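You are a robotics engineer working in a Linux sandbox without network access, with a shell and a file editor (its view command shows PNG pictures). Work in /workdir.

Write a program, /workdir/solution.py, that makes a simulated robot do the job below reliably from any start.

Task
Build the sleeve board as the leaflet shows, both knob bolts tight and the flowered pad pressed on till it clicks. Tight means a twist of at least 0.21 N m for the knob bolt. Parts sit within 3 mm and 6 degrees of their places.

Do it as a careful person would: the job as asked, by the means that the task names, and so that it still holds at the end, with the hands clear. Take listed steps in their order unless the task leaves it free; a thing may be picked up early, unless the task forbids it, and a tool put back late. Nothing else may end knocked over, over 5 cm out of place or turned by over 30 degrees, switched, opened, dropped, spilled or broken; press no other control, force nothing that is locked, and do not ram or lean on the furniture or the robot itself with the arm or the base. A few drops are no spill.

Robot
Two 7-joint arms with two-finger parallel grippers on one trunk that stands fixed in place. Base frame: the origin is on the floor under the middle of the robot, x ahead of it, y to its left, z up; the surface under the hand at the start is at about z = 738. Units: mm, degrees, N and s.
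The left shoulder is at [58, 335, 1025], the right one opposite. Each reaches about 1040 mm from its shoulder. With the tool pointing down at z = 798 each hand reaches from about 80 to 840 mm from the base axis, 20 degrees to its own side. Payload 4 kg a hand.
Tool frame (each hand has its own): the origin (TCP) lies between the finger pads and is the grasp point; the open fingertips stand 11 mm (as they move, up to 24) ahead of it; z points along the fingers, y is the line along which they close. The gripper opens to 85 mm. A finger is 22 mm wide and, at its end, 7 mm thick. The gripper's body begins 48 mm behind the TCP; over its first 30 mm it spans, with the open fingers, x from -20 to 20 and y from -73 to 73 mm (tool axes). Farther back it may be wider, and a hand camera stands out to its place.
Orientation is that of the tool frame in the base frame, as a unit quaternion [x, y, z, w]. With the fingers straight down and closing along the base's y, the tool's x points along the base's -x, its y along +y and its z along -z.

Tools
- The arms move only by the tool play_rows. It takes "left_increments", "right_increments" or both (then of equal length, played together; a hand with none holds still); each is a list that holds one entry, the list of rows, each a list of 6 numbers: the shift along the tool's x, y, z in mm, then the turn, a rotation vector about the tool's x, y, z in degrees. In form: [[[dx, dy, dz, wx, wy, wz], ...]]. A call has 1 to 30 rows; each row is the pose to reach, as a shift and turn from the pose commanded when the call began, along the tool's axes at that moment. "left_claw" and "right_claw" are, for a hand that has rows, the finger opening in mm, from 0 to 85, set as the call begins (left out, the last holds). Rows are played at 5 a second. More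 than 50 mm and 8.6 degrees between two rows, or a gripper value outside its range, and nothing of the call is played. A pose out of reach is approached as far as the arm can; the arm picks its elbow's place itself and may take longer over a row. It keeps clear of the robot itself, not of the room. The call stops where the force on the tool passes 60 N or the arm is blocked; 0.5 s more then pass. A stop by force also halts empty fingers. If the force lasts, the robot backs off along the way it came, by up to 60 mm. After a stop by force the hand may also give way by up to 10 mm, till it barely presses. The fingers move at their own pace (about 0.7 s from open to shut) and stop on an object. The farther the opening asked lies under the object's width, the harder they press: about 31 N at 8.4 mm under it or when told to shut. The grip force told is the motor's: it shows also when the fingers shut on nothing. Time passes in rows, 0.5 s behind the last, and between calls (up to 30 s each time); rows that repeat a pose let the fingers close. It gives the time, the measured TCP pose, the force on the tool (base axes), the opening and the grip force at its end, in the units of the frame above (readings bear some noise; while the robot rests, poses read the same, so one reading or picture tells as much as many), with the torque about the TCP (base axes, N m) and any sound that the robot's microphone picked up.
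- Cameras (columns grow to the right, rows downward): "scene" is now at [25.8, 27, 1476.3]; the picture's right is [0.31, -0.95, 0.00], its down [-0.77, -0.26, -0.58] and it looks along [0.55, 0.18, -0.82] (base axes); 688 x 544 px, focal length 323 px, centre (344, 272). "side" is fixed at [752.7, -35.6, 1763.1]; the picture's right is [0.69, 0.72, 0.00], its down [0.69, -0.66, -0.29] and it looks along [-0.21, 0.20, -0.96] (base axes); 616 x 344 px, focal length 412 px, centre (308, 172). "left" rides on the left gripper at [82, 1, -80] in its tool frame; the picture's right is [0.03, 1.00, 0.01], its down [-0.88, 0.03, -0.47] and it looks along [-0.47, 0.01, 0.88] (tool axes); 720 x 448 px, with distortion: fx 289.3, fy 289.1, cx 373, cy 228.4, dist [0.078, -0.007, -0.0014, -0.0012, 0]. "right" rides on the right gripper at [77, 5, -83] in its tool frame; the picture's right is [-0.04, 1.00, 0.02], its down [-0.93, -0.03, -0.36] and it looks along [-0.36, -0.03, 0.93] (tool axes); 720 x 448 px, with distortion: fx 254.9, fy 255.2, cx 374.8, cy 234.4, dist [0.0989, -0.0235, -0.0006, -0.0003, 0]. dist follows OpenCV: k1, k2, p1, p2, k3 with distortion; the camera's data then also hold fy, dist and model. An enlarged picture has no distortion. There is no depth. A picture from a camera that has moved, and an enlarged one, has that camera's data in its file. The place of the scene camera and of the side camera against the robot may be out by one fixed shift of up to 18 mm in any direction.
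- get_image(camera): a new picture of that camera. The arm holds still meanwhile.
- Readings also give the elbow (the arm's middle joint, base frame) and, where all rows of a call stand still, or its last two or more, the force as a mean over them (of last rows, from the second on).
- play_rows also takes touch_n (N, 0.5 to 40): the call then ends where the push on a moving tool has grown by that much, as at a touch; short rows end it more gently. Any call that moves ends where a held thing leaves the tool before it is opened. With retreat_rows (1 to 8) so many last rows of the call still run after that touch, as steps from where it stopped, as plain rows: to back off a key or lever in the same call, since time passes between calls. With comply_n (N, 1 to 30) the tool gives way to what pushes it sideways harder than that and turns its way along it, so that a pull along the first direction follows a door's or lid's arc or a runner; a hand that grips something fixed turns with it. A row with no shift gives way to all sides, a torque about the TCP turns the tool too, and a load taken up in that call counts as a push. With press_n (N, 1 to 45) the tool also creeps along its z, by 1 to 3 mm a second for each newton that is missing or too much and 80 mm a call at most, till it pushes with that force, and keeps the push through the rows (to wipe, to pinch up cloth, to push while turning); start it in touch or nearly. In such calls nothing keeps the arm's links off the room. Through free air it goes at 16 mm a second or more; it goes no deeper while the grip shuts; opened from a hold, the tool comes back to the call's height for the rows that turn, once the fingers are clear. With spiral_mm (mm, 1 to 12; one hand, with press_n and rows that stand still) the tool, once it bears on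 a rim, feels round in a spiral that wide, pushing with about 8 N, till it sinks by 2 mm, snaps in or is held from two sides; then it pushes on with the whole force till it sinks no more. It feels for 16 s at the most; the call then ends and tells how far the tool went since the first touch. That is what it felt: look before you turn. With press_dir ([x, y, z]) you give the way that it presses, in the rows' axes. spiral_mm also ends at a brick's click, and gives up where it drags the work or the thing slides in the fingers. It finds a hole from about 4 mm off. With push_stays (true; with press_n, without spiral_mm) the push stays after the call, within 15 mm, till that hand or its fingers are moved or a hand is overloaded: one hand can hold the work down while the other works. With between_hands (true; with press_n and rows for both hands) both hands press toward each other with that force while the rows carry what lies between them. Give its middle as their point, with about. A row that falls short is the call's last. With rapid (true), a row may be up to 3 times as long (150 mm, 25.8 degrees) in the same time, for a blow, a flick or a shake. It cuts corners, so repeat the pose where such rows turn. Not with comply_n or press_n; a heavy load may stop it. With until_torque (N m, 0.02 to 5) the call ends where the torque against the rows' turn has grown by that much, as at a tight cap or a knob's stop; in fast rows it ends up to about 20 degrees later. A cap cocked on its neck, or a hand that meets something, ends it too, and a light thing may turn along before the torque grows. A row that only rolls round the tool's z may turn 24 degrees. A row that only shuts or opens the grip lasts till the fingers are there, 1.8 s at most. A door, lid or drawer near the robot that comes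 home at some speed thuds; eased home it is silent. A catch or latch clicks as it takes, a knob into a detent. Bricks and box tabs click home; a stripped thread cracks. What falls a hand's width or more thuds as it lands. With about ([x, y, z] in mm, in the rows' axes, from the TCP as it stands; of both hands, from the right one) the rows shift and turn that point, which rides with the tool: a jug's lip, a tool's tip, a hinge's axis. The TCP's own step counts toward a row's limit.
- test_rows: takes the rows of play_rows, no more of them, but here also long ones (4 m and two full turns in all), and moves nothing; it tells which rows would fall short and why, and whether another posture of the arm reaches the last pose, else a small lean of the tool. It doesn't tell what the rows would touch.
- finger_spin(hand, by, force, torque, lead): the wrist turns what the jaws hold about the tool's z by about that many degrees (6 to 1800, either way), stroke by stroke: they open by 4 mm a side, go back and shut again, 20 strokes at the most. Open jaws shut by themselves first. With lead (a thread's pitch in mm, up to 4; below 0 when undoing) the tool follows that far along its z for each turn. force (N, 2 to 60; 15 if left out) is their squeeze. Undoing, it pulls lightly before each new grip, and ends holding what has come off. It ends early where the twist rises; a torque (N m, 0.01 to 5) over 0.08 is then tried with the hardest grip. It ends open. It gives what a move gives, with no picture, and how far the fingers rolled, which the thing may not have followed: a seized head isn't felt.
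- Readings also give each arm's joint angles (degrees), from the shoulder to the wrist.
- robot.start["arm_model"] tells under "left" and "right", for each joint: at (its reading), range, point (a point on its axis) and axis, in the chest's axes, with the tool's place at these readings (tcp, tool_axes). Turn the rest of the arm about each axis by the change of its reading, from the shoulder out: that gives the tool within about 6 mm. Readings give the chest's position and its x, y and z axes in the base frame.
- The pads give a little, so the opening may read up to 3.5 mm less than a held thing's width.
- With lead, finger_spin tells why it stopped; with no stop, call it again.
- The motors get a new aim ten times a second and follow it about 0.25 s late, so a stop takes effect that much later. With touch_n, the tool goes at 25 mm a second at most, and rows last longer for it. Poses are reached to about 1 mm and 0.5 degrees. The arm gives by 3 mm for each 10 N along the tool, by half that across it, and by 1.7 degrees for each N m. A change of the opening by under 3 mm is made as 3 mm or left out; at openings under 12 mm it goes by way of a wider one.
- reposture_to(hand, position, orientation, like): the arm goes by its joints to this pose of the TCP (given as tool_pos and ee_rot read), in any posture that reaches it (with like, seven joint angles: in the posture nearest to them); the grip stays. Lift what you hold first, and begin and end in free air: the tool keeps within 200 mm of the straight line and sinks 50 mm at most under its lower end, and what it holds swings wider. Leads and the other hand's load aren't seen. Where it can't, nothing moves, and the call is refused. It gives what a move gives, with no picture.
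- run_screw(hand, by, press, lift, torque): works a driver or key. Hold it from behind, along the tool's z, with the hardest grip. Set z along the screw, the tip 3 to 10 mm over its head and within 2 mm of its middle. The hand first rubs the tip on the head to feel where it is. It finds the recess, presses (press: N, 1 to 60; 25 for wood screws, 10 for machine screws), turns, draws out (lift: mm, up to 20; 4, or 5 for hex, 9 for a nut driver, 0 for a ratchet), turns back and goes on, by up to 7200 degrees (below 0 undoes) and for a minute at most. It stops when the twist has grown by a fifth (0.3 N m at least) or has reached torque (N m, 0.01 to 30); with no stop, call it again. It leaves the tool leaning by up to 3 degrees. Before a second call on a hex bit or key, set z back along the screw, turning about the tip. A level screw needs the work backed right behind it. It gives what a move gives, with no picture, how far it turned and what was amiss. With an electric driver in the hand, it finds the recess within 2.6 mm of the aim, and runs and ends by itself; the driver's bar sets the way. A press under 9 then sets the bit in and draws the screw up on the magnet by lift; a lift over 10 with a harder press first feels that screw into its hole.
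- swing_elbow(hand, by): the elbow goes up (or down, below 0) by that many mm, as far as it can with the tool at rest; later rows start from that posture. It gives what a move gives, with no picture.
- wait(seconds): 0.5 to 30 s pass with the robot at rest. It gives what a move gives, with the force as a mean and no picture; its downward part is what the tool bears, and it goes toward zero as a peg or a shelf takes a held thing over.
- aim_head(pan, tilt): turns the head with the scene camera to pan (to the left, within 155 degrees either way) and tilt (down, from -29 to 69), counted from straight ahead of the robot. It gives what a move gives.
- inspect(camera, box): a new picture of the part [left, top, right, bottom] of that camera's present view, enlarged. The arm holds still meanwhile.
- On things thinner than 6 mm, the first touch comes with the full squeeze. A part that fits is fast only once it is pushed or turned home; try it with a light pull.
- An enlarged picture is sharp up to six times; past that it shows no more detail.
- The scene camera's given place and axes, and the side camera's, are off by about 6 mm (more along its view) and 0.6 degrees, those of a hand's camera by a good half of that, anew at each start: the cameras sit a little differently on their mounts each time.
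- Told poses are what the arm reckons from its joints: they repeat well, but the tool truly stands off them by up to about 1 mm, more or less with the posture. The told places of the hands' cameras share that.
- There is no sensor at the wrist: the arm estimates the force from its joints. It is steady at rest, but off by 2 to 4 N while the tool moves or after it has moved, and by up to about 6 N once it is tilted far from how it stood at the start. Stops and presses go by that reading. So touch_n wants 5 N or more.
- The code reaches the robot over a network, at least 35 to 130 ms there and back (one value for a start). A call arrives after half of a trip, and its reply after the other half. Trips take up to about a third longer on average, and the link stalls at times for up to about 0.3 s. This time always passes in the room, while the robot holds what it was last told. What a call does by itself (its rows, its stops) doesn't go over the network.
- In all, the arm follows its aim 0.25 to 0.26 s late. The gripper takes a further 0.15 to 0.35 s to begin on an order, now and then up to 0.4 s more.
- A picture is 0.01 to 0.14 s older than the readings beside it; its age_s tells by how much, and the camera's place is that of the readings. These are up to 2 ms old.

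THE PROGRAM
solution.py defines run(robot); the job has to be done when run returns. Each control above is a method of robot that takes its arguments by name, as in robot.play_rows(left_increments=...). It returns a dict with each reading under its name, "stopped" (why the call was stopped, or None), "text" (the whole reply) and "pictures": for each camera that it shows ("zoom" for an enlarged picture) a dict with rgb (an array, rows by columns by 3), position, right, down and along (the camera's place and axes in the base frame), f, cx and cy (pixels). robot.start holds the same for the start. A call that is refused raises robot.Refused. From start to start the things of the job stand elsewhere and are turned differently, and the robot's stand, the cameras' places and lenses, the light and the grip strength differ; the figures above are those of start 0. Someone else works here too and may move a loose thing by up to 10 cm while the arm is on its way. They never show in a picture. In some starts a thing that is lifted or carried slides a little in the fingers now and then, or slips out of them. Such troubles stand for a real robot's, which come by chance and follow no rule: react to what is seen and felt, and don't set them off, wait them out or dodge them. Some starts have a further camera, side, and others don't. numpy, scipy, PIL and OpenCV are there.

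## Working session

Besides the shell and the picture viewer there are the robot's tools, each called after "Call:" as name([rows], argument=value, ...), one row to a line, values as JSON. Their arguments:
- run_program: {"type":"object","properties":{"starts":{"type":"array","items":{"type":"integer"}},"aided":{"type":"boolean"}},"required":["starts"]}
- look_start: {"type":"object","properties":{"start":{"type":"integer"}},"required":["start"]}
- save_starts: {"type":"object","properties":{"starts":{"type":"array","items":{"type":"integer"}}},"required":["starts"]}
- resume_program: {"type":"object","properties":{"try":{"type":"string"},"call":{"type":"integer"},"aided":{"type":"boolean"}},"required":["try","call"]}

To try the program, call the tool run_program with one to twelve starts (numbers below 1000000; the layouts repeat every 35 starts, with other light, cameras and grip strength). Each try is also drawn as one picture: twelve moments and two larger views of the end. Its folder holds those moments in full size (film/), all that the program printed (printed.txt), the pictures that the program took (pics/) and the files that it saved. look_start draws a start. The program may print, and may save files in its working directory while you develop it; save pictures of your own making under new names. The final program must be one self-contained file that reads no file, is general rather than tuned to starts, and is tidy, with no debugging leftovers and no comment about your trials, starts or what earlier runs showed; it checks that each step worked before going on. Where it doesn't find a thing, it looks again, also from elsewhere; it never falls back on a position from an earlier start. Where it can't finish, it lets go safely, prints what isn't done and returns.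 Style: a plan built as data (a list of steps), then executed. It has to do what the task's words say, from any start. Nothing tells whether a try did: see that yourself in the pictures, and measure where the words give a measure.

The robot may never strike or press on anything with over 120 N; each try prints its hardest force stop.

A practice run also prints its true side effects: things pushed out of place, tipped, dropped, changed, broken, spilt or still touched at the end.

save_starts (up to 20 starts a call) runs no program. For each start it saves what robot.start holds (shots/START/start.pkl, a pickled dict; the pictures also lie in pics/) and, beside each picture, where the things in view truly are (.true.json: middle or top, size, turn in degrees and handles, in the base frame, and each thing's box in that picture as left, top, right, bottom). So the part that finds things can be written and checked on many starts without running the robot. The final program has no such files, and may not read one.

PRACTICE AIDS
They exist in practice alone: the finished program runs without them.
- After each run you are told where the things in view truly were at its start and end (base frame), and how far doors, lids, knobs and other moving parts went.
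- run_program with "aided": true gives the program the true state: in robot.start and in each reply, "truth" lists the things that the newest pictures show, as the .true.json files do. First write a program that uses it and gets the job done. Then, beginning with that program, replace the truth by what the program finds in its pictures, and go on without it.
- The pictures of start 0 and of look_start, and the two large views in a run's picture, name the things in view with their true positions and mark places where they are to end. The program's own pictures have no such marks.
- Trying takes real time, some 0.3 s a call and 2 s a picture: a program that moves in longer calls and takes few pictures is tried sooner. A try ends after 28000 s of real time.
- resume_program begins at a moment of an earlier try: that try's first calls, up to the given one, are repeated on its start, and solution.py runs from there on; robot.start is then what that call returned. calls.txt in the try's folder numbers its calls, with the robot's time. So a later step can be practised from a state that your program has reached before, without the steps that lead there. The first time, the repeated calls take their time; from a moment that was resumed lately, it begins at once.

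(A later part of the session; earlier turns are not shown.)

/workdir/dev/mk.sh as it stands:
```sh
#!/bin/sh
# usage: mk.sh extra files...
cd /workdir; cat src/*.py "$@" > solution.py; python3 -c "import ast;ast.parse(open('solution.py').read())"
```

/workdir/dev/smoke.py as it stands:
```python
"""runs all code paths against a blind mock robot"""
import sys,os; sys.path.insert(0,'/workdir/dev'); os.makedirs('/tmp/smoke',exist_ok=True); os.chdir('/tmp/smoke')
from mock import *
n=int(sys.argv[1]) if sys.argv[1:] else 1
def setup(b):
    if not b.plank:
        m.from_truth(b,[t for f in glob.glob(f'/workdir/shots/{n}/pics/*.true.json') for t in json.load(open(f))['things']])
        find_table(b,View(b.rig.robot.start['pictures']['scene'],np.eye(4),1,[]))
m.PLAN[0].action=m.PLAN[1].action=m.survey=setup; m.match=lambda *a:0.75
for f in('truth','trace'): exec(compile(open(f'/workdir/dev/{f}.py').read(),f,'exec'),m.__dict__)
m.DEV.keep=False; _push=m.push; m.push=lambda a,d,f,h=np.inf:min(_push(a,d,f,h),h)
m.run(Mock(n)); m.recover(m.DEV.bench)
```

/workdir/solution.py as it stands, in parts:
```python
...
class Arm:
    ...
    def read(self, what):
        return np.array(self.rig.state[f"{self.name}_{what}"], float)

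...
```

View /workdir/runs/065_start253/film.png

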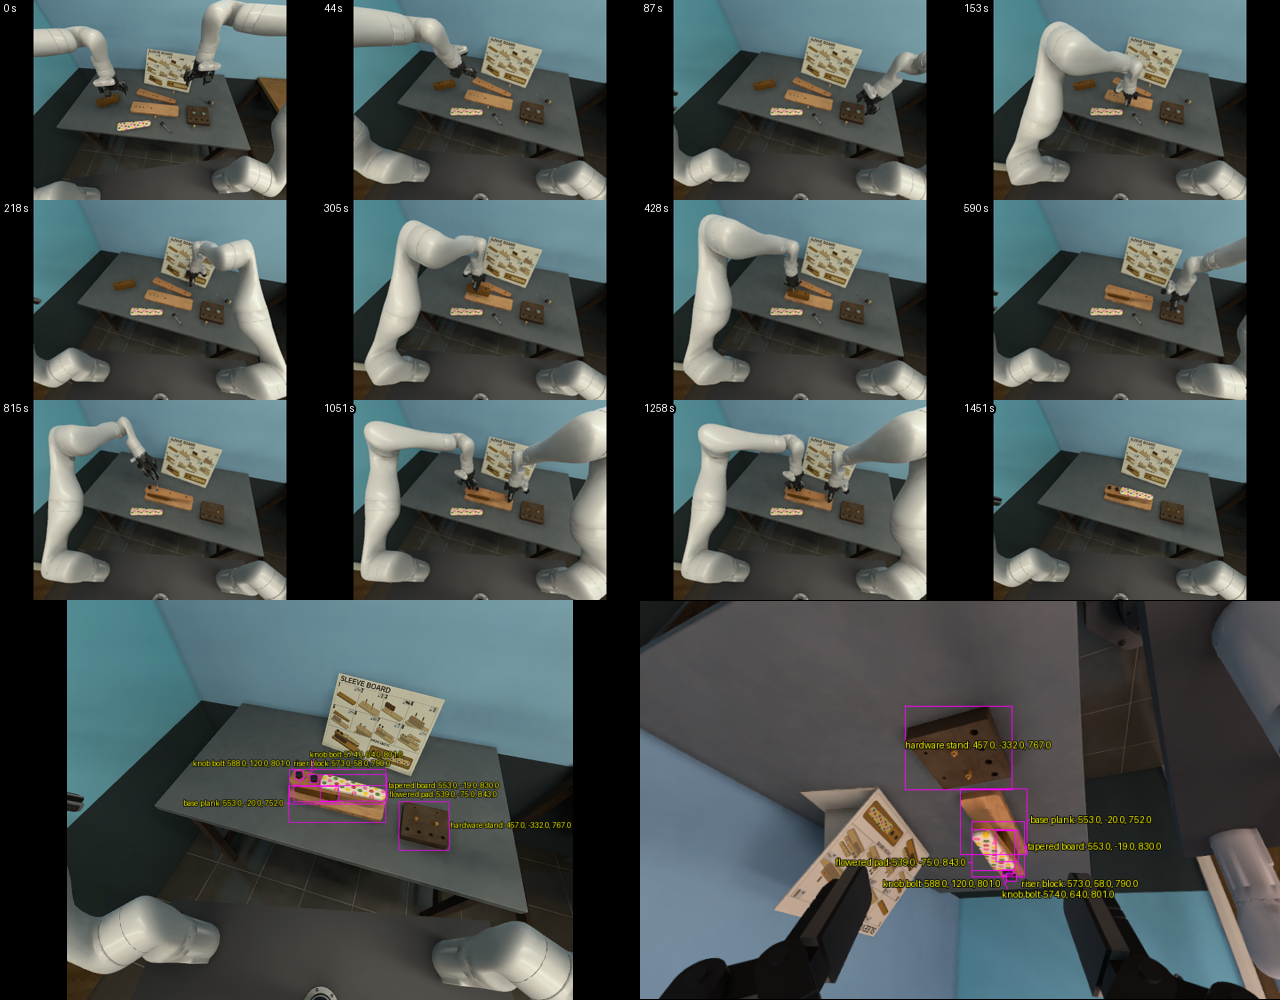

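Call:
run_program(starts=[261,263,264,266,269,272,273,275,278,279,285,280])

```text
start 261: the program ran to its end; ended at 1498 s after 807 calls; force stops 0; side effects: none; picture: runs/066_start261/film.png
truly, at the start (base frame, mm): base plank middle [398.0, 185.0, 742.0], turned -80.0 degrees; riser block middle [460.0, 561.0, 761.0], turned -61.0 degrees; tapered board middle [527.0, 287.0, 745.0], turned 93.0 degrees; dowel middle [317.0, 205.0, 752.0], turned 47.0 degrees; dowel middle [434.0, 189.0, 769.0], turned -66.0 degrees; dowel middle [450.0, -225.0, 752.0], turned 28.0 degrees; dowel middle [517.0, -263.0, 752.0], turned -37.0 degrees; washer middle [459.0, -94.0, 774.0], turned 88.0 degrees; washer middle [465.0, -160.0, 774.0], turned 118.0 degrees; flowered pad middle [307.0, 21.0, 742.0], turned -86.0 degrees; knob bolt middle [668.0, -228.0, 743.0], turned -76.0 degrees; knob bolt middle [414.0, -38.0, 743.0], turned -103.0 degrees; leaflet middle [724.0, 311.0, 856.0], turned -84.0 degrees; hardware stand middle [462.0, -127.0, 756.0], turned -84.0 degrees
truly, at the end (base frame, mm): base plank middle [397.0, 186.0, 742.0], turned -80.0 degrees; riser block middle [384.0, 262.0, 778.0], turned -80.0 degrees; tapered board middle [398.0, 186.0, 817.0], turned -80.0 degrees; dowel middle [377.0, 296.0, 756.0], turned -66.0 degrees; washer middle [383.0, 269.0, 822.0], turned 82.0 degrees; washer middle [373.0, 324.0, 822.0], turned 127.0 degrees; flowered pad middle [408.0, 131.0, 830.0], turned -80.0 degrees; knob bolt middle [372.0, 324.0, 789.0], turned -139.0 degrees; knob bolt middle [382.0, 269.0, 789.0], turned 85.0 degrees
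The sleeve board is built.

start 263: the program ran to its end; ended at 1373 s after 838 calls; force stops 0; side effects: none; picture: runs/066_start263/film.png
truly, at the start (base frame, mm): base plank middle [554.0, 152.0, 750.0], turned -98.0 degrees; riser block middle [668.0, 439.0, 771.0], turned 94.0 degrees; tapered board middle [688.0, 87.0, 753.0], turned -88.0 degrees; dowel middle [336.0, 76.0, 761.0], turned 130.0 degrees; dowel middle [390.0, -132.0, 761.0], turned 25.0 degrees; dowel middle [358.0, -259.0, 761.0], turned 63.0 degrees; dowel middle [589.0, -191.0, 761.0], turned 156.0 degrees; washer middle [488.0, -159.0, 784.0], turned -102.0 degrees; washer middle [474.0, -227.0, 784.0], turned -107.0 degrees; flowered pad middle [435.0, 215.0, 750.0], turned -106.0 degrees; knob bolt middle [393.0, -189.0, 767.0], turned -154.0 degrees; knob bolt middle [396.0, -21.0, 751.0], turned 159.0 degrees; hardware stand middle [481.0, -193.0, 765.0], turned -102.0 degrees
truly, at the end (base frame, mm): base plank middle [554.0, 152.0, 750.0], turned -98.0 degrees; riser block middle [566.0, 233.0, 788.0], turned -98.0 degrees; tapered board middle [554.0, 153.0, 830.0], turned -98.0 degrees; dowel middle [572.0, 269.0, 765.0], turned 137.0 degrees; dowel middle [571.0, 270.0, 811.0], turned 12.0 degrees; dowel middle [558.0, 176.0, 765.0], turned 62.0 degrees; dowel middle [558.0, 177.0, 811.0], turned 156.0 degrees; washer middle [576.0, 298.0, 835.0], turned -89.0 degrees; washer middle [567.0, 239.0, 835.0], turned -111.0 degrees; flowered pad middle [546.0, 94.0, 843.0], turned -98.0 degrees; knob bolt middle [576.0, 298.0, 800.0], turned -31.0 degrees; knob bolt middle [567.0, 240.0, 800.0], turned 0.0 degrees
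The sleeve board is built.

start 264: the program ran to its end; ended at 1529 s after 839 calls; force stops 0; side effects: none; picture: runs/066_start264/film.png
truly, at the start (base frame, mm): base plank middle [550.0, -59.0, 740.0], turned -86.0 degrees; riser block middle [436.0, 278.0, 760.0], turned 151.0 degrees; tapered board middle [683.0, 66.0, 743.0], turned -67.0 degrees; dowel middle [350.0, -84.0, 751.0], turned 4.0 degrees; dowel middle [683.0, -442.0, 751.0], turned 140.0 degrees; dowel middle [574.0, -253.0, 751.0], turned 82.0 degrees; dowel middle [383.0, -27.0, 768.0], turned 129.0 degrees; washer middle [569.0, -339.0, 773.0], turned -50.0 degrees; washer middle [585.0, -403.0, 773.0], turned -79.0 degrees; flowered pad middle [387.0, 63.0, 740.0], turned -93.0 degrees; knob bolt middle [439.0, -302.0, 741.0], turned -16.0 degrees; knob bolt middle [452.0, -160.0, 741.0], turned 174.0 degrees; hardware stand middle [577.0, -371.0, 755.0], turned -76.0 degrees
truly, at the end (base frame, mm): base plank middle [549.0, -58.0, 740.0], turned -86.0 degrees; riser block middle [543.0, 20.0, 777.0], turned -86.0 degrees; tapered board middle [549.0, -57.0, 817.0], turned -86.0 degrees; dowel middle [547.0, -34.0, 755.0], turned 5.0 degrees; dowel middle [547.0, -34.0, 799.0], turned 97.0 degrees; dowel middle [540.0, 55.0, 799.0], turned 139.0 degrees; washer middle [539.0, 84.0, 822.0], turned -17.0 degrees; washer middle [543.0, 27.0, 822.0], turned -83.0 degrees; flowered pad middle [553.0, -114.0, 829.0], turned -86.0 degrees; knob bolt middle [538.0, 84.0, 788.0], turned 98.0 degrees; knob bolt middle [542.0, 27.0, 788.0], turned 69.0 degrees
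put the second knob bolt in: the bolt slipped out of the fingers
The sleeve board is built.

start 266: the program ran to its end; ended at 1482 s after 889 calls; force stops 0; side effects: none; picture: runs/066_start266/film.png
truly, at the start (base frame, mm): base plank middle [485.0, -8.0, 750.0], turned -98.0 degrees; riser block middle [481.0, 331.0, 771.0], turned -164.0 degrees; tapered board middle [628.0, 31.0, 753.0], turned -95.0 degrees; dowel middle [326.0, -59.0, 761.0], turned -88.0 degrees; dowel middle [361.0, -184.0, 761.0], turned 131.0 degrees; dowel middle [406.0, -23.0, 761.0], turned 66.0 degrees; dowel middle [458.0, -433.0, 761.0], turned -173.0 degrees; washer middle [395.0, -272.0, 785.0], turned 129.0 degrees; washer middle [413.0, -338.0, 785.0], turned 118.0 degrees; flowered pad middle [346.0, 137.0, 750.0], turned -100.0 degrees; knob bolt middle [718.0, 70.0, 751.0], turned 100.0 degrees; knob bolt middle [646.0, -299.0, 751.0], turned -132.0 degrees; hardware stand middle [404.0, -305.0, 765.0], turned -74.0 degrees; leaflet middle [864.0, 26.0, 877.0], turned -100.0 degrees
truly, at the end (base frame, mm): base plank middle [482.0, -5.0, 750.0], turned -97.0 degrees; riser block middle [491.0, 77.0, 789.0], turned -96.0 degrees; tapered board middle [482.0, -4.0, 830.0], turned -96.0 degrees; dowel middle [485.0, 20.0, 812.0], turned 69.0 degrees; dowel middle [495.0, 113.0, 765.0], turned -142.0 degrees; washer middle [492.0, 82.0, 836.0], turned -148.0 degrees; washer middle [499.0, 142.0, 836.0], turned 132.0 degrees; flowered pad middle [476.0, -63.0, 843.0], turned -96.0 degrees; knob bolt middle [492.0, 83.0, 800.0], turned 134.0 degrees; knob bolt middle [499.0, 142.0, 800.0], turned 11.0 degrees; hardware stand middle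 [404.0, -305.0, 765.0], turned -74.0 degrees
press the pad on till it clicks: the fingers met something on their way to the pad
The sleeve board is built.

start 269: the program ran to its end; ended at 1464 s after 815 calls; force stops 0; side effects: none; picture: runs/066_start269/film.png
truly, at the start (base frame, mm): base plank middle [500.0, 161.0, 752.0], turned -102.0 degrees; riser block middle [393.0, 173.0, 772.0], turned 77.0 degrees; tapered board middle [638.0, 362.0, 755.0], turned 100.0 degrees; dowel middle [398.0, 15.0, 762.0], turned 136.0 degrees; dowel middle [386.0, -132.0, 762.0], turned 141.0 degrees; dowel middle [381.0, 478.0, 779.0], turned -175.0 degrees; dowel middle [447.0, -257.0, 762.0], turned -68.0 degrees; washer middle [579.0, -149.0, 784.0], turned 68.0 degrees; washer middle [572.0, -214.0, 784.0], turned 65.0 degrees; flowered pad middle [434.0, 461.0, 752.0], turned 150.0 degrees; knob bolt middle [353.0, -207.0, 753.0], turned -164.0 degrees; knob bolt middle [632.0, 54.0, 753.0], turned -114.0 degrees; hardware stand middle [576.0, -182.0, 766.0], turned -96.0 degrees
truly, at the end (base frame, mm): base plank middle [499.0, 161.0, 752.0], turned -102.0 degrees; riser block middle [516.0, 236.0, 788.0], turned -102.0 degrees; tapered board middle [498.0, 161.0, 827.0], turned -103.0 degrees; dowel middle [523.0, 270.0, 810.0], turned 147.0 degrees; dowel middle [504.0, 184.0, 767.0], turned 147.0 degrees; dowel middle [523.0, 270.0, 766.0], turned -176.0 degrees; dowel middle [504.0, 184.0, 810.0], turned -57.0 degrees; washer middle [529.0, 297.0, 832.0], turned 64.0 degrees; washer middle [517.0, 243.0, 832.0], turned 63.0 degrees; flowered pad middle [486.0, 107.0, 839.0], turned -103.0 degrees; knob bolt middle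 [529.0, 297.0, 799.0], turned 50.0 degrees; knob bolt middle [517.0, 243.0, 799.0], turned -33.0 degrees
put the second knob bolt in: the bolt slipped out of the fingers
The sleeve board is built.

start 272: the program ran to its end; ended at 1388 s after 760 calls; force stops 0; side effects: none; picture: runs/066_start272/film.png
truly, at the start (base frame, mm): base plank middle [532.0, 138.0, 744.0], turned -103.0 degrees; riser block middle [601.0, 445.0, 764.0], turned -14.0 degrees; tapered board middle [694.0, 141.0, 746.0], turned -103.0 degrees; dowel middle [462.0, 156.0, 754.0], turned 50.0 degrees; dowel middle [513.0, -327.0, 754.0], turned -91.0 degrees; dowel middle [552.0, -249.0, 754.0], turned -60.0 degrees; dowel middle [359.0, -42.0, 772.0], turned -105.0 degrees; washer middle [487.0, -139.0, 777.0], turned -106.0 degrees; washer middle [465.0, -203.0, 777.0], turned 54.0 degrees; flowered pad middle [370.0, 54.0, 744.0], turned -91.0 degrees; knob bolt middle [346.0, -173.0, 744.0], turned -116.0 degrees; knob bolt middle [637.0, -154.0, 744.0], turned 55.0 degrees; hardware stand middle [476.0, -171.0, 758.0], turned -109.0 degrees
truly, at the end (base frame, mm): base plank middle [534.0, 137.0, 744.0], turned -102.0 degrees; riser block middle [550.0, 216.0, 781.0], turned -102.0 degrees; tapered board middle [532.0, 138.0, 822.0], turned -103.0 degrees; dowel middle [539.0, 161.0, 758.0], turned 43.0 degrees; dowel middle [538.0, 161.0, 803.0], turned -58.0 degrees; dowel middle [558.0, 251.0, 803.0], turned -58.0 degrees; dowel middle [558.0, 251.0, 758.0], turned -107.0 degrees; washer middle [564.0, 279.0, 827.0], turned -102.0 degrees; washer middle [552.0, 223.0, 827.0], turned 68.0 degrees; flowered pad middle [520.0, 82.0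, 834.0], turned -103.0 degrees; knob bolt middle [552.0, 222.0, 793.0], turned 132.0 degrees; knob bolt middle [565.0, 279.0, 793.0], turned 147.0 degrees
The sleeve board is built.

start 273: the program ran to its end; ended at 1534 s after 863 calls; force stops 0; side effects: none; picture: runs/066_start273/film.png
truly, at the start (base frame, mm): base plank middle [626.0, 13.0, 744.0], turned -65.0 degrees; riser block middle [467.0, 120.0, 764.0], turned -85.0 degrees; tapered board middle [717.0, 82.0, 747.0], turned -71.0 degrees; dowel middle [469.0, 324.0, 771.0], turned 174.0 degrees; dowel middle [807.0, -261.0, 754.0], turned -123.0 degrees; dowel middle [790.0, -162.0, 754.0], turned -23.0 degrees; dowel middle [709.0, -358.0, 754.0], turned 129.0 degrees; washer middle [618.0, -277.0, 776.0], turned -41.0 degrees; washer middle [654.0, -331.0, 776.0], turned -67.0 degrees; flowered pad middle [518.0, 321.0, 744.0], turned 24.0 degrees; knob bolt middle [501.0, -79.0, 745.0], turned 177.0 degrees; knob bolt middle [535.0, -151.0, 745.0], turned -175.0 degrees; hardware stand middle [636.0, -303.0, 758.0], turned -57.0 degrees; leaflet middle [876.0, 144.0, 859.0], turned -80.0 degrees
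truly, at the end (base frame, mm): base plank middle [626.0, 14.0, 744.0], turned -65.0 degrees; riser block middle [593.0, 85.0, 781.0], turned -64.0 degrees; tapered board middle [626.0, 15.0, 820.0], turned -64.0 degrees; dowel middle [578.0, 116.0, 758.0], turned 160.0 degrees; dowel middle [616.0, 36.0, 758.0], turned -110.0 degrees; dowel middle [578.0, 116.0, 802.0], turned -27.0 degrees; dowel middle [616.0, 36.0, 802.0], turned 129.0 degrees; washer middle [590.0, 90.0, 825.0], turned -37.0 degrees; washer middle [566.0, 140.0, 825.0], turned -35.0 degrees; flowered pad middle [651.0, -36.0, 832.0], turned -64.0 degrees; knob bolt middle [590.0, 90.0, 792.0], turned -166.0 degrees; knob bolt middle [566.0, 141.0, 791.0], turned -163.0 degrees
set the riser on the dowels: the riser slipped out of the fingers
The sleeve board is built.

start 275: the program ran to its end; ended at 1554 s after 885 calls; force stops 0; side effects: none; picture: runs/066_start275/film.png
truly, at the start (base frame, mm): base plank middle [627.0, 54.0, 754.0], turned -102.0 degrees; riser block middle [780.0, 267.0, 773.0], turned -102.0 degrees; tapered board middle [785.0, -242.0, 756.0], turned 83.0 degrees; dowel middle [799.0, -36.0, 764.0], turned 47.0 degrees; dowel middle [503.0, -90.0, 764.0], turned 32.0 degrees; dowel middle [680.0, -124.0, 764.0], turned -5.0 degrees; dowel middle [682.0, -43.0, 764.0], turned -5.0 degrees; washer middle [594.0, -197.0, 786.0], turned 60.0 degrees; washer middle [592.0, -261.0, 786.0], turned 87.0 degrees; flowered pad middle [489.0, 68.0, 754.0], turned -84.0 degrees; knob bolt middle [428.0, -173.0, 754.0], turned 104.0 degrees; knob bolt middle [446.0, -323.0, 754.0], turned 93.0 degrees; hardware stand middle [593.0, -229.0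, 768.0], turned -93.0 degrees
truly, at the end (base frame, mm): base plank middle [623.0, 54.0, 754.0], turned -101.0 degrees; riser block middle [638.0, 130.0, 790.0], turned -100.0 degrees; tapered board middle [624.0, 55.0, 829.0], turned -100.0 degrees; dowel middle [628.0, 77.0, 811.0], turned 63.0 degrees; dowel middle [644.0, 163.0, 768.0], turned 35.0 degrees; dowel middle [644.0, 164.0, 811.0], turned -3.0 degrees; dowel middle [628.0, 77.0, 767.0], turned -16.0 degrees; washer middle [649.0, 191.0, 834.0], turned 83.0 degrees; washer middle [639.0, 136.0, 834.0], turned 91.0 degrees; flowered pad middle [614.0, 0.0, 841.0], turned -101.0 degrees; knob bolt middle [649.0, 191.0, 801.0], turned -116.0 degrees; knob bolt middle [639.0, 136.0, 801.0], turned -69.0 degrees
put the first knob bolt in: the bolt slipped out of the fingers
The sleeve board is built.

start 278: the program ran to its end; ended at 1391 s after 833 calls; force stops 0; side effects: none; picture: runs/066_start278/film.png
truly, at the start (base frame, mm): base plank middle [519.0, 66.0, 744.0], turned -82.0 degrees; riser block middle [497.0, 443.0, 764.0], turned 72.0 degrees; tapered board middle [641.0, 276.0, 746.0], turned -71.0 degrees; dowel middle [563.0, -63.0, 772.0], turned 137.0 degrees; dowel middle [338.0, 52.0, 754.0], turned -101.0 degrees; dowel middle [351.0, -71.0, 754.0], turned 161.0 degrees; dowel middle [453.0, -42.0, 754.0], turned -25.0 degrees; washer middle [466.0, -210.0, 778.0], turned 76.0 degrees; washer middle [467.0, -280.0, 778.0], turned -96.0 degrees; flowered pad middle [379.0, 93.0, 744.0], turned -74.0 degrees; knob bolt middle [686.0, -215.0, 744.0], turned -16.0 degrees; knob bolt middle [652.0, -70.0, 744.0], turned 126.0 degrees; hardware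 stand middle [466.0, -245.0, 758.0], turned -90.0 degrees
truly, at the end (base frame, mm): base plank middle [515.0, 68.0, 744.0], turned -81.0 degrees; riser block middle [501.0, 149.0, 782.0], turned -81.0 degrees; tapered board middle [514.0, 68.0, 824.0], turned -81.0 degrees; dowel middle [495.0, 186.0, 758.0], turned 144.0 degrees; dowel middle [510.0, 92.0, 805.0], turned -99.0 degrees; dowel middle [496.0, 185.0, 805.0], turned 169.0 degrees; dowel middle [510.0, 92.0, 758.0], turned -19.0 degrees; washer middle [491.0, 214.0, 829.0], turned 73.0 degrees; washer middle [500.0, 155.0, 829.0], turned -92.0 degrees; flowered pad middle [523.0, 9.0, 837.0], turned -81.0 degrees; knob bolt middle [491.0, 214.0, 794.0], turned -155.0 degrees; knob bolt middle [500.0, 156.0, 794.0], turned -98.0 degrees
press the pad on till it clicks: the fingers met something on their way to the pad
The sleeve board is built.

start 279: the program ran to its end; ended at 1475 s after 827 calls; force stops 0; side effects: none; picture: runs/066_start279/film.png
truly, at the start (base frame, mm): base plank middle [585.0, -87.0, 755.0], turned -101.0 degrees; riser block middle [494.0, -43.0, 776.0], turned 73.0 degrees; tapered board middle [758.0, 13.0, 758.0], turned 84.0 degrees; dowel middle [614.0, -285.0, 766.0], turned 135.0 degrees; dowel middle [640.0, -493.0, 766.0], turned -119.0 degrees; dowel middle [475.0, -287.0, 766.0], turned -32.0 degrees; dowel middle [526.0, 258.0, 783.0], turned 5.0 degrees; washer middle [496.0, -381.0, 789.0], turned 68.0 degrees; washer middle [490.0, -449.0, 789.0], turned 100.0 degrees; flowered pad middle [572.0, 264.0, 755.0], turned -18.0 degrees; knob bolt middle [736.0, -432.0, 756.0], turned -28.0 degrees; knob bolt middle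 [509.0, -303.0, 756.0], turned 180.0 degrees; hardware stand middle [493.0, -415.0, 770.0], turned -95.0 degrees
truly, at the end (base frame, mm): base plank middle [582.0, -84.0, 755.0], turned -100.0 degrees; riser block middle [596.0, -4.0, 793.0], turned -100.0 degrees; tapered board middle [582.0, -83.0, 834.0], turned -100.0 degrees; dowel middle [586.0, -59.0, 816.0], turned 124.0 degrees; dowel middle [586.0, -59.0, 770.0], turned -101.0 degrees; dowel middle [603.0, 32.0, 816.0], turned -15.0 degrees; dowel middle [603.0, 32.0, 770.0], turned 6.0 degrees; washer middle [608.0, 61.0, 840.0], turned 69.0 degrees; washer middle [598.0, 3.0, 840.0], turned 93.0 degrees; flowered pad middle [572.0, -141.0, 847.0], turned -100.0 degrees; knob bolt middle [608.0, 61.0, 805.0], turned 41.0 degrees; knob bolt middle [598.0, 3.0, 805.0], turned 85.0 degrees; hardware stand middle [493.0, -415.0, 770.0], turned -95.0 degrees
The sleeve board is built.

start 285: the program ran to its end; ended at 1500 s after 817 calls; force stops 0; side effects: none; picture: runs/066_start285/film.png
truly, at the start (base frame, mm): base plank middle [658.0, 72.0, 756.0], turned -100.0 degrees; riser block middle [759.0, 446.0, 777.0], turned 28.0 degrees; tapered board middle [798.0, 51.0, 759.0], turned 86.0 degrees; dowel middle [697.0, -128.0, 767.0], turned -172.0 degrees; dowel middle [610.0, -371.0, 767.0], turned -124.0 degrees; dowel middle [553.0, 79.0, 784.0], turned -62.0 degrees; dowel middle [552.0, 8.0, 784.0], turned -88.0 degrees; washer middle [637.0, -238.0, 790.0], turned 89.0 degrees; washer middle [622.0, -304.0, 790.0], turned 99.0 degrees; flowered pad middle [552.0, 118.0, 756.0], turned -94.0 degrees; knob bolt middle [469.0, -285.0, 757.0], turned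 151.0 degrees; knob bolt middle [508.0, -115.0, 757.0], turned 66.0 degrees; hardware stand middle [630.0, -272.0, 771.0], turned -102.0 degrees
truly, at the end (base frame, mm): base plank middle [660.0, 73.0, 756.0], turned -101.0 degrees; riser block middle [675.0, 153.0, 794.0], turned -101.0 degrees; tapered board middle [661.0, 73.0, 835.0], turned -100.0 degrees; dowel middle [682.0, 188.0, 817.0], turned -174.0 degrees; dowel middle [665.0, 97.0, 771.0], turned -65.0 degrees; dowel middle [682.0, 188.0, 771.0], turned -89.0 degrees; washer middle [687.0, 217.0, 841.0], turned 85.0 degrees; washer middle [676.0, 159.0, 841.0], turned -115.0 degrees; flowered pad middle [650.0, 15.0, 848.0], turned -101.0 degrees; knob bolt middle [687.0, 217.0, 806.0], turned 72.0 degrees; knob bolt middle [676.0, 160.0, 806.0], turned 52.0 degrees
The sleeve board is built.

start 280: the program ran to its end; ended at 1453 s after 816 calls; force stops 0; side effects: none; picture: runs/066_start280/film.png
truly, at the start (base frame, mm): base plank middle [566.0, 159.0, 746.0], turned -67.0 degrees; riser block middle [447.0, 490.0, 767.0], turned -141.0 degrees; tapered board middle [600.0, 473.0, 749.0], turned 112.0 degrees; dowel middle [743.0, -50.0, 757.0], turned -92.0 degrees; dowel middle [364.0, 172.0, 757.0], turned -148.0 degrees; dowel middle [617.0, 87.0, 775.0], turned 103.0 degrees; dowel middle [595.0, -228.0, 757.0], turned -29.0 degrees; washer middle [634.0, -88.0, 781.0], turned 88.0 degrees; washer middle [653.0, -154.0, 781.0], turned -77.0 degrees; flowered pad middle [412.0, 210.0, 746.0], turned 108.0 degrees; knob bolt middle [432.0, 11.0, 747.0], turned -177.0 degrees; knob bolt middle [487.0, -98.0, 747.0], turned 92.0 degrees; hardware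 stand middle [643.0, -121.0, 761.0], turned -74.0 degrees
truly, at the end (base frame, mm): base plank middle [563.0, 159.0, 746.0], turned -67.0 degrees; riser block middle [531.0, 233.0, 785.0], turned -66.0 degrees; tapered board middle [563.0, 158.0, 826.0], turned -66.0 degrees; dowel middle [516.0, 267.0, 808.0], turned -85.0 degrees; dowel middle [554.0, 181.0, 761.0], turned -147.0 degrees; dowel middle [516.0, 267.0, 761.0], turned 105.0 degrees; dowel middle [553.0, 181.0, 808.0], turned 94.0 degrees; washer middle [504.0, 294.0, 832.0], turned 99.0 degrees; washer middle [527.0, 240.0, 832.0], turned -59.0 degrees; flowered pad middle [587.0, 104.0, 839.0], turned -67.0 degrees; knob bolt middle [528.0, 240.0, 797.0], turned 110.0 degrees; knob bolt middle [504.0, 295.0, 797.0], turned -95.0 degrees
The sleeve board is built.
```

```bash
cd /workdir; cp -r src dev/src_066; dev/mk.sh; wc -l solution.py; awk 'length>120' solution.py | wc -l; python3 -m pyflakes solution.py 2>&1 | head; grep -n -i -E "open\(|pickle|truth|imwrite|imread|debug|todo|trial|start [0-9]|run [0-9]|print\(|import " solution.py; python3 - <<'E'
import ast,re,collections
s=open('/workdir/solution.py').read(); t=ast.parse(s)
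names=[n.name for n in ast.walk(t) if isinstance(n,(ast.FunctionDef,ast.ClassDef))]+[x.id for n in t.body if isinstance(n,ast.Assign) for x in ast.walk(n.targets[0]) if isinstance(x,ast.Name)]
print('unused:',[n for n in set(names) if len(re.findall(r'\b'+n+r'\b',s))<2])
E
sed -n 1,40p solution.py; grep -n "#" solution.py | grep -v -- "-----" | sed 's/.*#/#/' | head -90
```

```text
2476 solution.py
0
python3.13: No module named pyflakes
7:import functools
8:import itertools
9:from dataclasses import dataclass
11:import cv2
12:import numpy as np
13:from numpy.linalg import inv as inverse
14:from scipy import ndimage
15:from scipy.spatial import ConvexHull
16:from scipy.spatial.transform import Rotation
1190:    start, best, trials = thing.pose, (np.inf, None), 0
1193:        if costs[i] + 0.8 > best[0] or trials > 40:
1202:        trials += 1
2462:            print(f"{step.text}: {mishap}")
2475:            print(f"{PLAN[-1].text}: {mishap}")
2476:    print("Not done: " + "; ".join(step.text for step in pending) if pending else "The sleeve board is built.")
unused: ['run', '__iter__']
"""Builds the sleeve board: dowels, riser, dowels, board, washers, knob bolts, pad.

Every part has a wire model that is fitted to the edges in the pictures. The job is the list
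PLAN at the end of this file; each step is carried out, checked and, if need be, tried again.
Lengths are in mm, angles in degrees, poses are 4 x 4 matrices in the robot's base frame.
"""
import functools
import itertools
from dataclasses import dataclass

import cv2
import numpy as np
from numpy.linalg import inv as inverse
from scipy import ndimage
from scipy.spatial import ConvexHull
from scipy.spatial.transform import Rotation

X, Y, Z = np.eye(3)


class Trouble(Exception):
    """A step went otherwise than planned; it may be tried again."""


# ---------------------------------------------------------------- geometry

def norm(v):
    return np.linalg.norm(v, axis=-1)


def unit(v):
    v = np.asarray(v, float)
    return v / np.maximum(norm(v), 1e-9)[..., None]


def rot(vector):
    return cv2.Rodrigues(np.radians(np.asarray(vector, float)))[0]


def rotvec(R):
# Nominal sizes. The whole kit shares one scale, which is measured on the plank. The long parts
# have their origin under the first bolt hole and x along their length, so that in the finished
# board their frames differ only in height.
# its axis' angle from the vertical
# its height, before it is measured
# change of log colour per pixel from which an edge counts fully
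# brightness, redness, greenness
# from the wrist's centre to the tool's origin
# radians for each N mm
# mm for each N, in the tool's axes
# the strain that counts for a pose like one that was not reached
# the held thing in the tool frame; the tool as it took it
# poses that it set out for and did not get to
# first guesses; both are measured
# of the table top, as lines
# the parts that sit on the plank, by their seats
# tool poses; a second try should differ from them
# places where a thing was believed to be, and was not
# where the tool takes the thing
# the thing's pose in the tool frame
# of the fingers as they come down
# the thing's pose where it is let go
# for one flat on the ground
# for one that stands close by something
# on its knob; if upright, it may be laid down to any side
# the hand stays off the shaft
# on its side
# once toppled, it gets upright by way of standing on end
# leaning to the other arm, it blocks the cameras
# in which things are sought
# Which pixels may show a kind of thing, by brightness, redness and greenness against the table.
# The round parts as cylinders (radius, from, to) on their axis; the first one has the colour above.
# How they are sought: the step between places, the tilts of the axis, the step between its headings.
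# scores that need no closer look
# with and without what is overhead
# its two ends may look alike
# a dropped part, known only now, may cover it
# it has five lobes
# of a board that is not home
# a printed flower looks somewhat like one
# N
# Where a lying thing is touched to drag it: a point of it, how far above that and how far ahead of it.
# the force reading wanders, so a stop with no load behind it does not count
# a thin thing: feel for the ground
# the board's free end gives way
# it first meets the work
# it has found its way in
# from here on it may be let go
# N
# off the seat, push by push
# N m
# its tip goes into the washer and draws that over the hole
# one that slipped out just here may well have dropped into its seat
# for each step
```

```bash
cd /workdir; sed -i 's/\btrials\b/weighed/g' src/60_grasp.py; dev/mk.sh; timeout 570 python3 dev/smoke.py 4 | tail -2; grep -c CRASH /tmp/smoke/log.txt; dev/mk.sh; python3 -c "import ast;ast.parse(open('solution.py').read())"; grep -c -E "DEV|pickle" solution.py; md5sum solution.py; python3 -c "print([n%35 for n in (40123,51877,60042,71311,82650,93409,104733,215386,326918,437254,548071,659535)])"
```

```text
The sleeve board is built.
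0
0
a88e15acaa446e9f0e9d7fada10ff892  solution.py
[13, 7, 17, 16, 15, 29, 13, 31, 18, 34, 6, 30]
```

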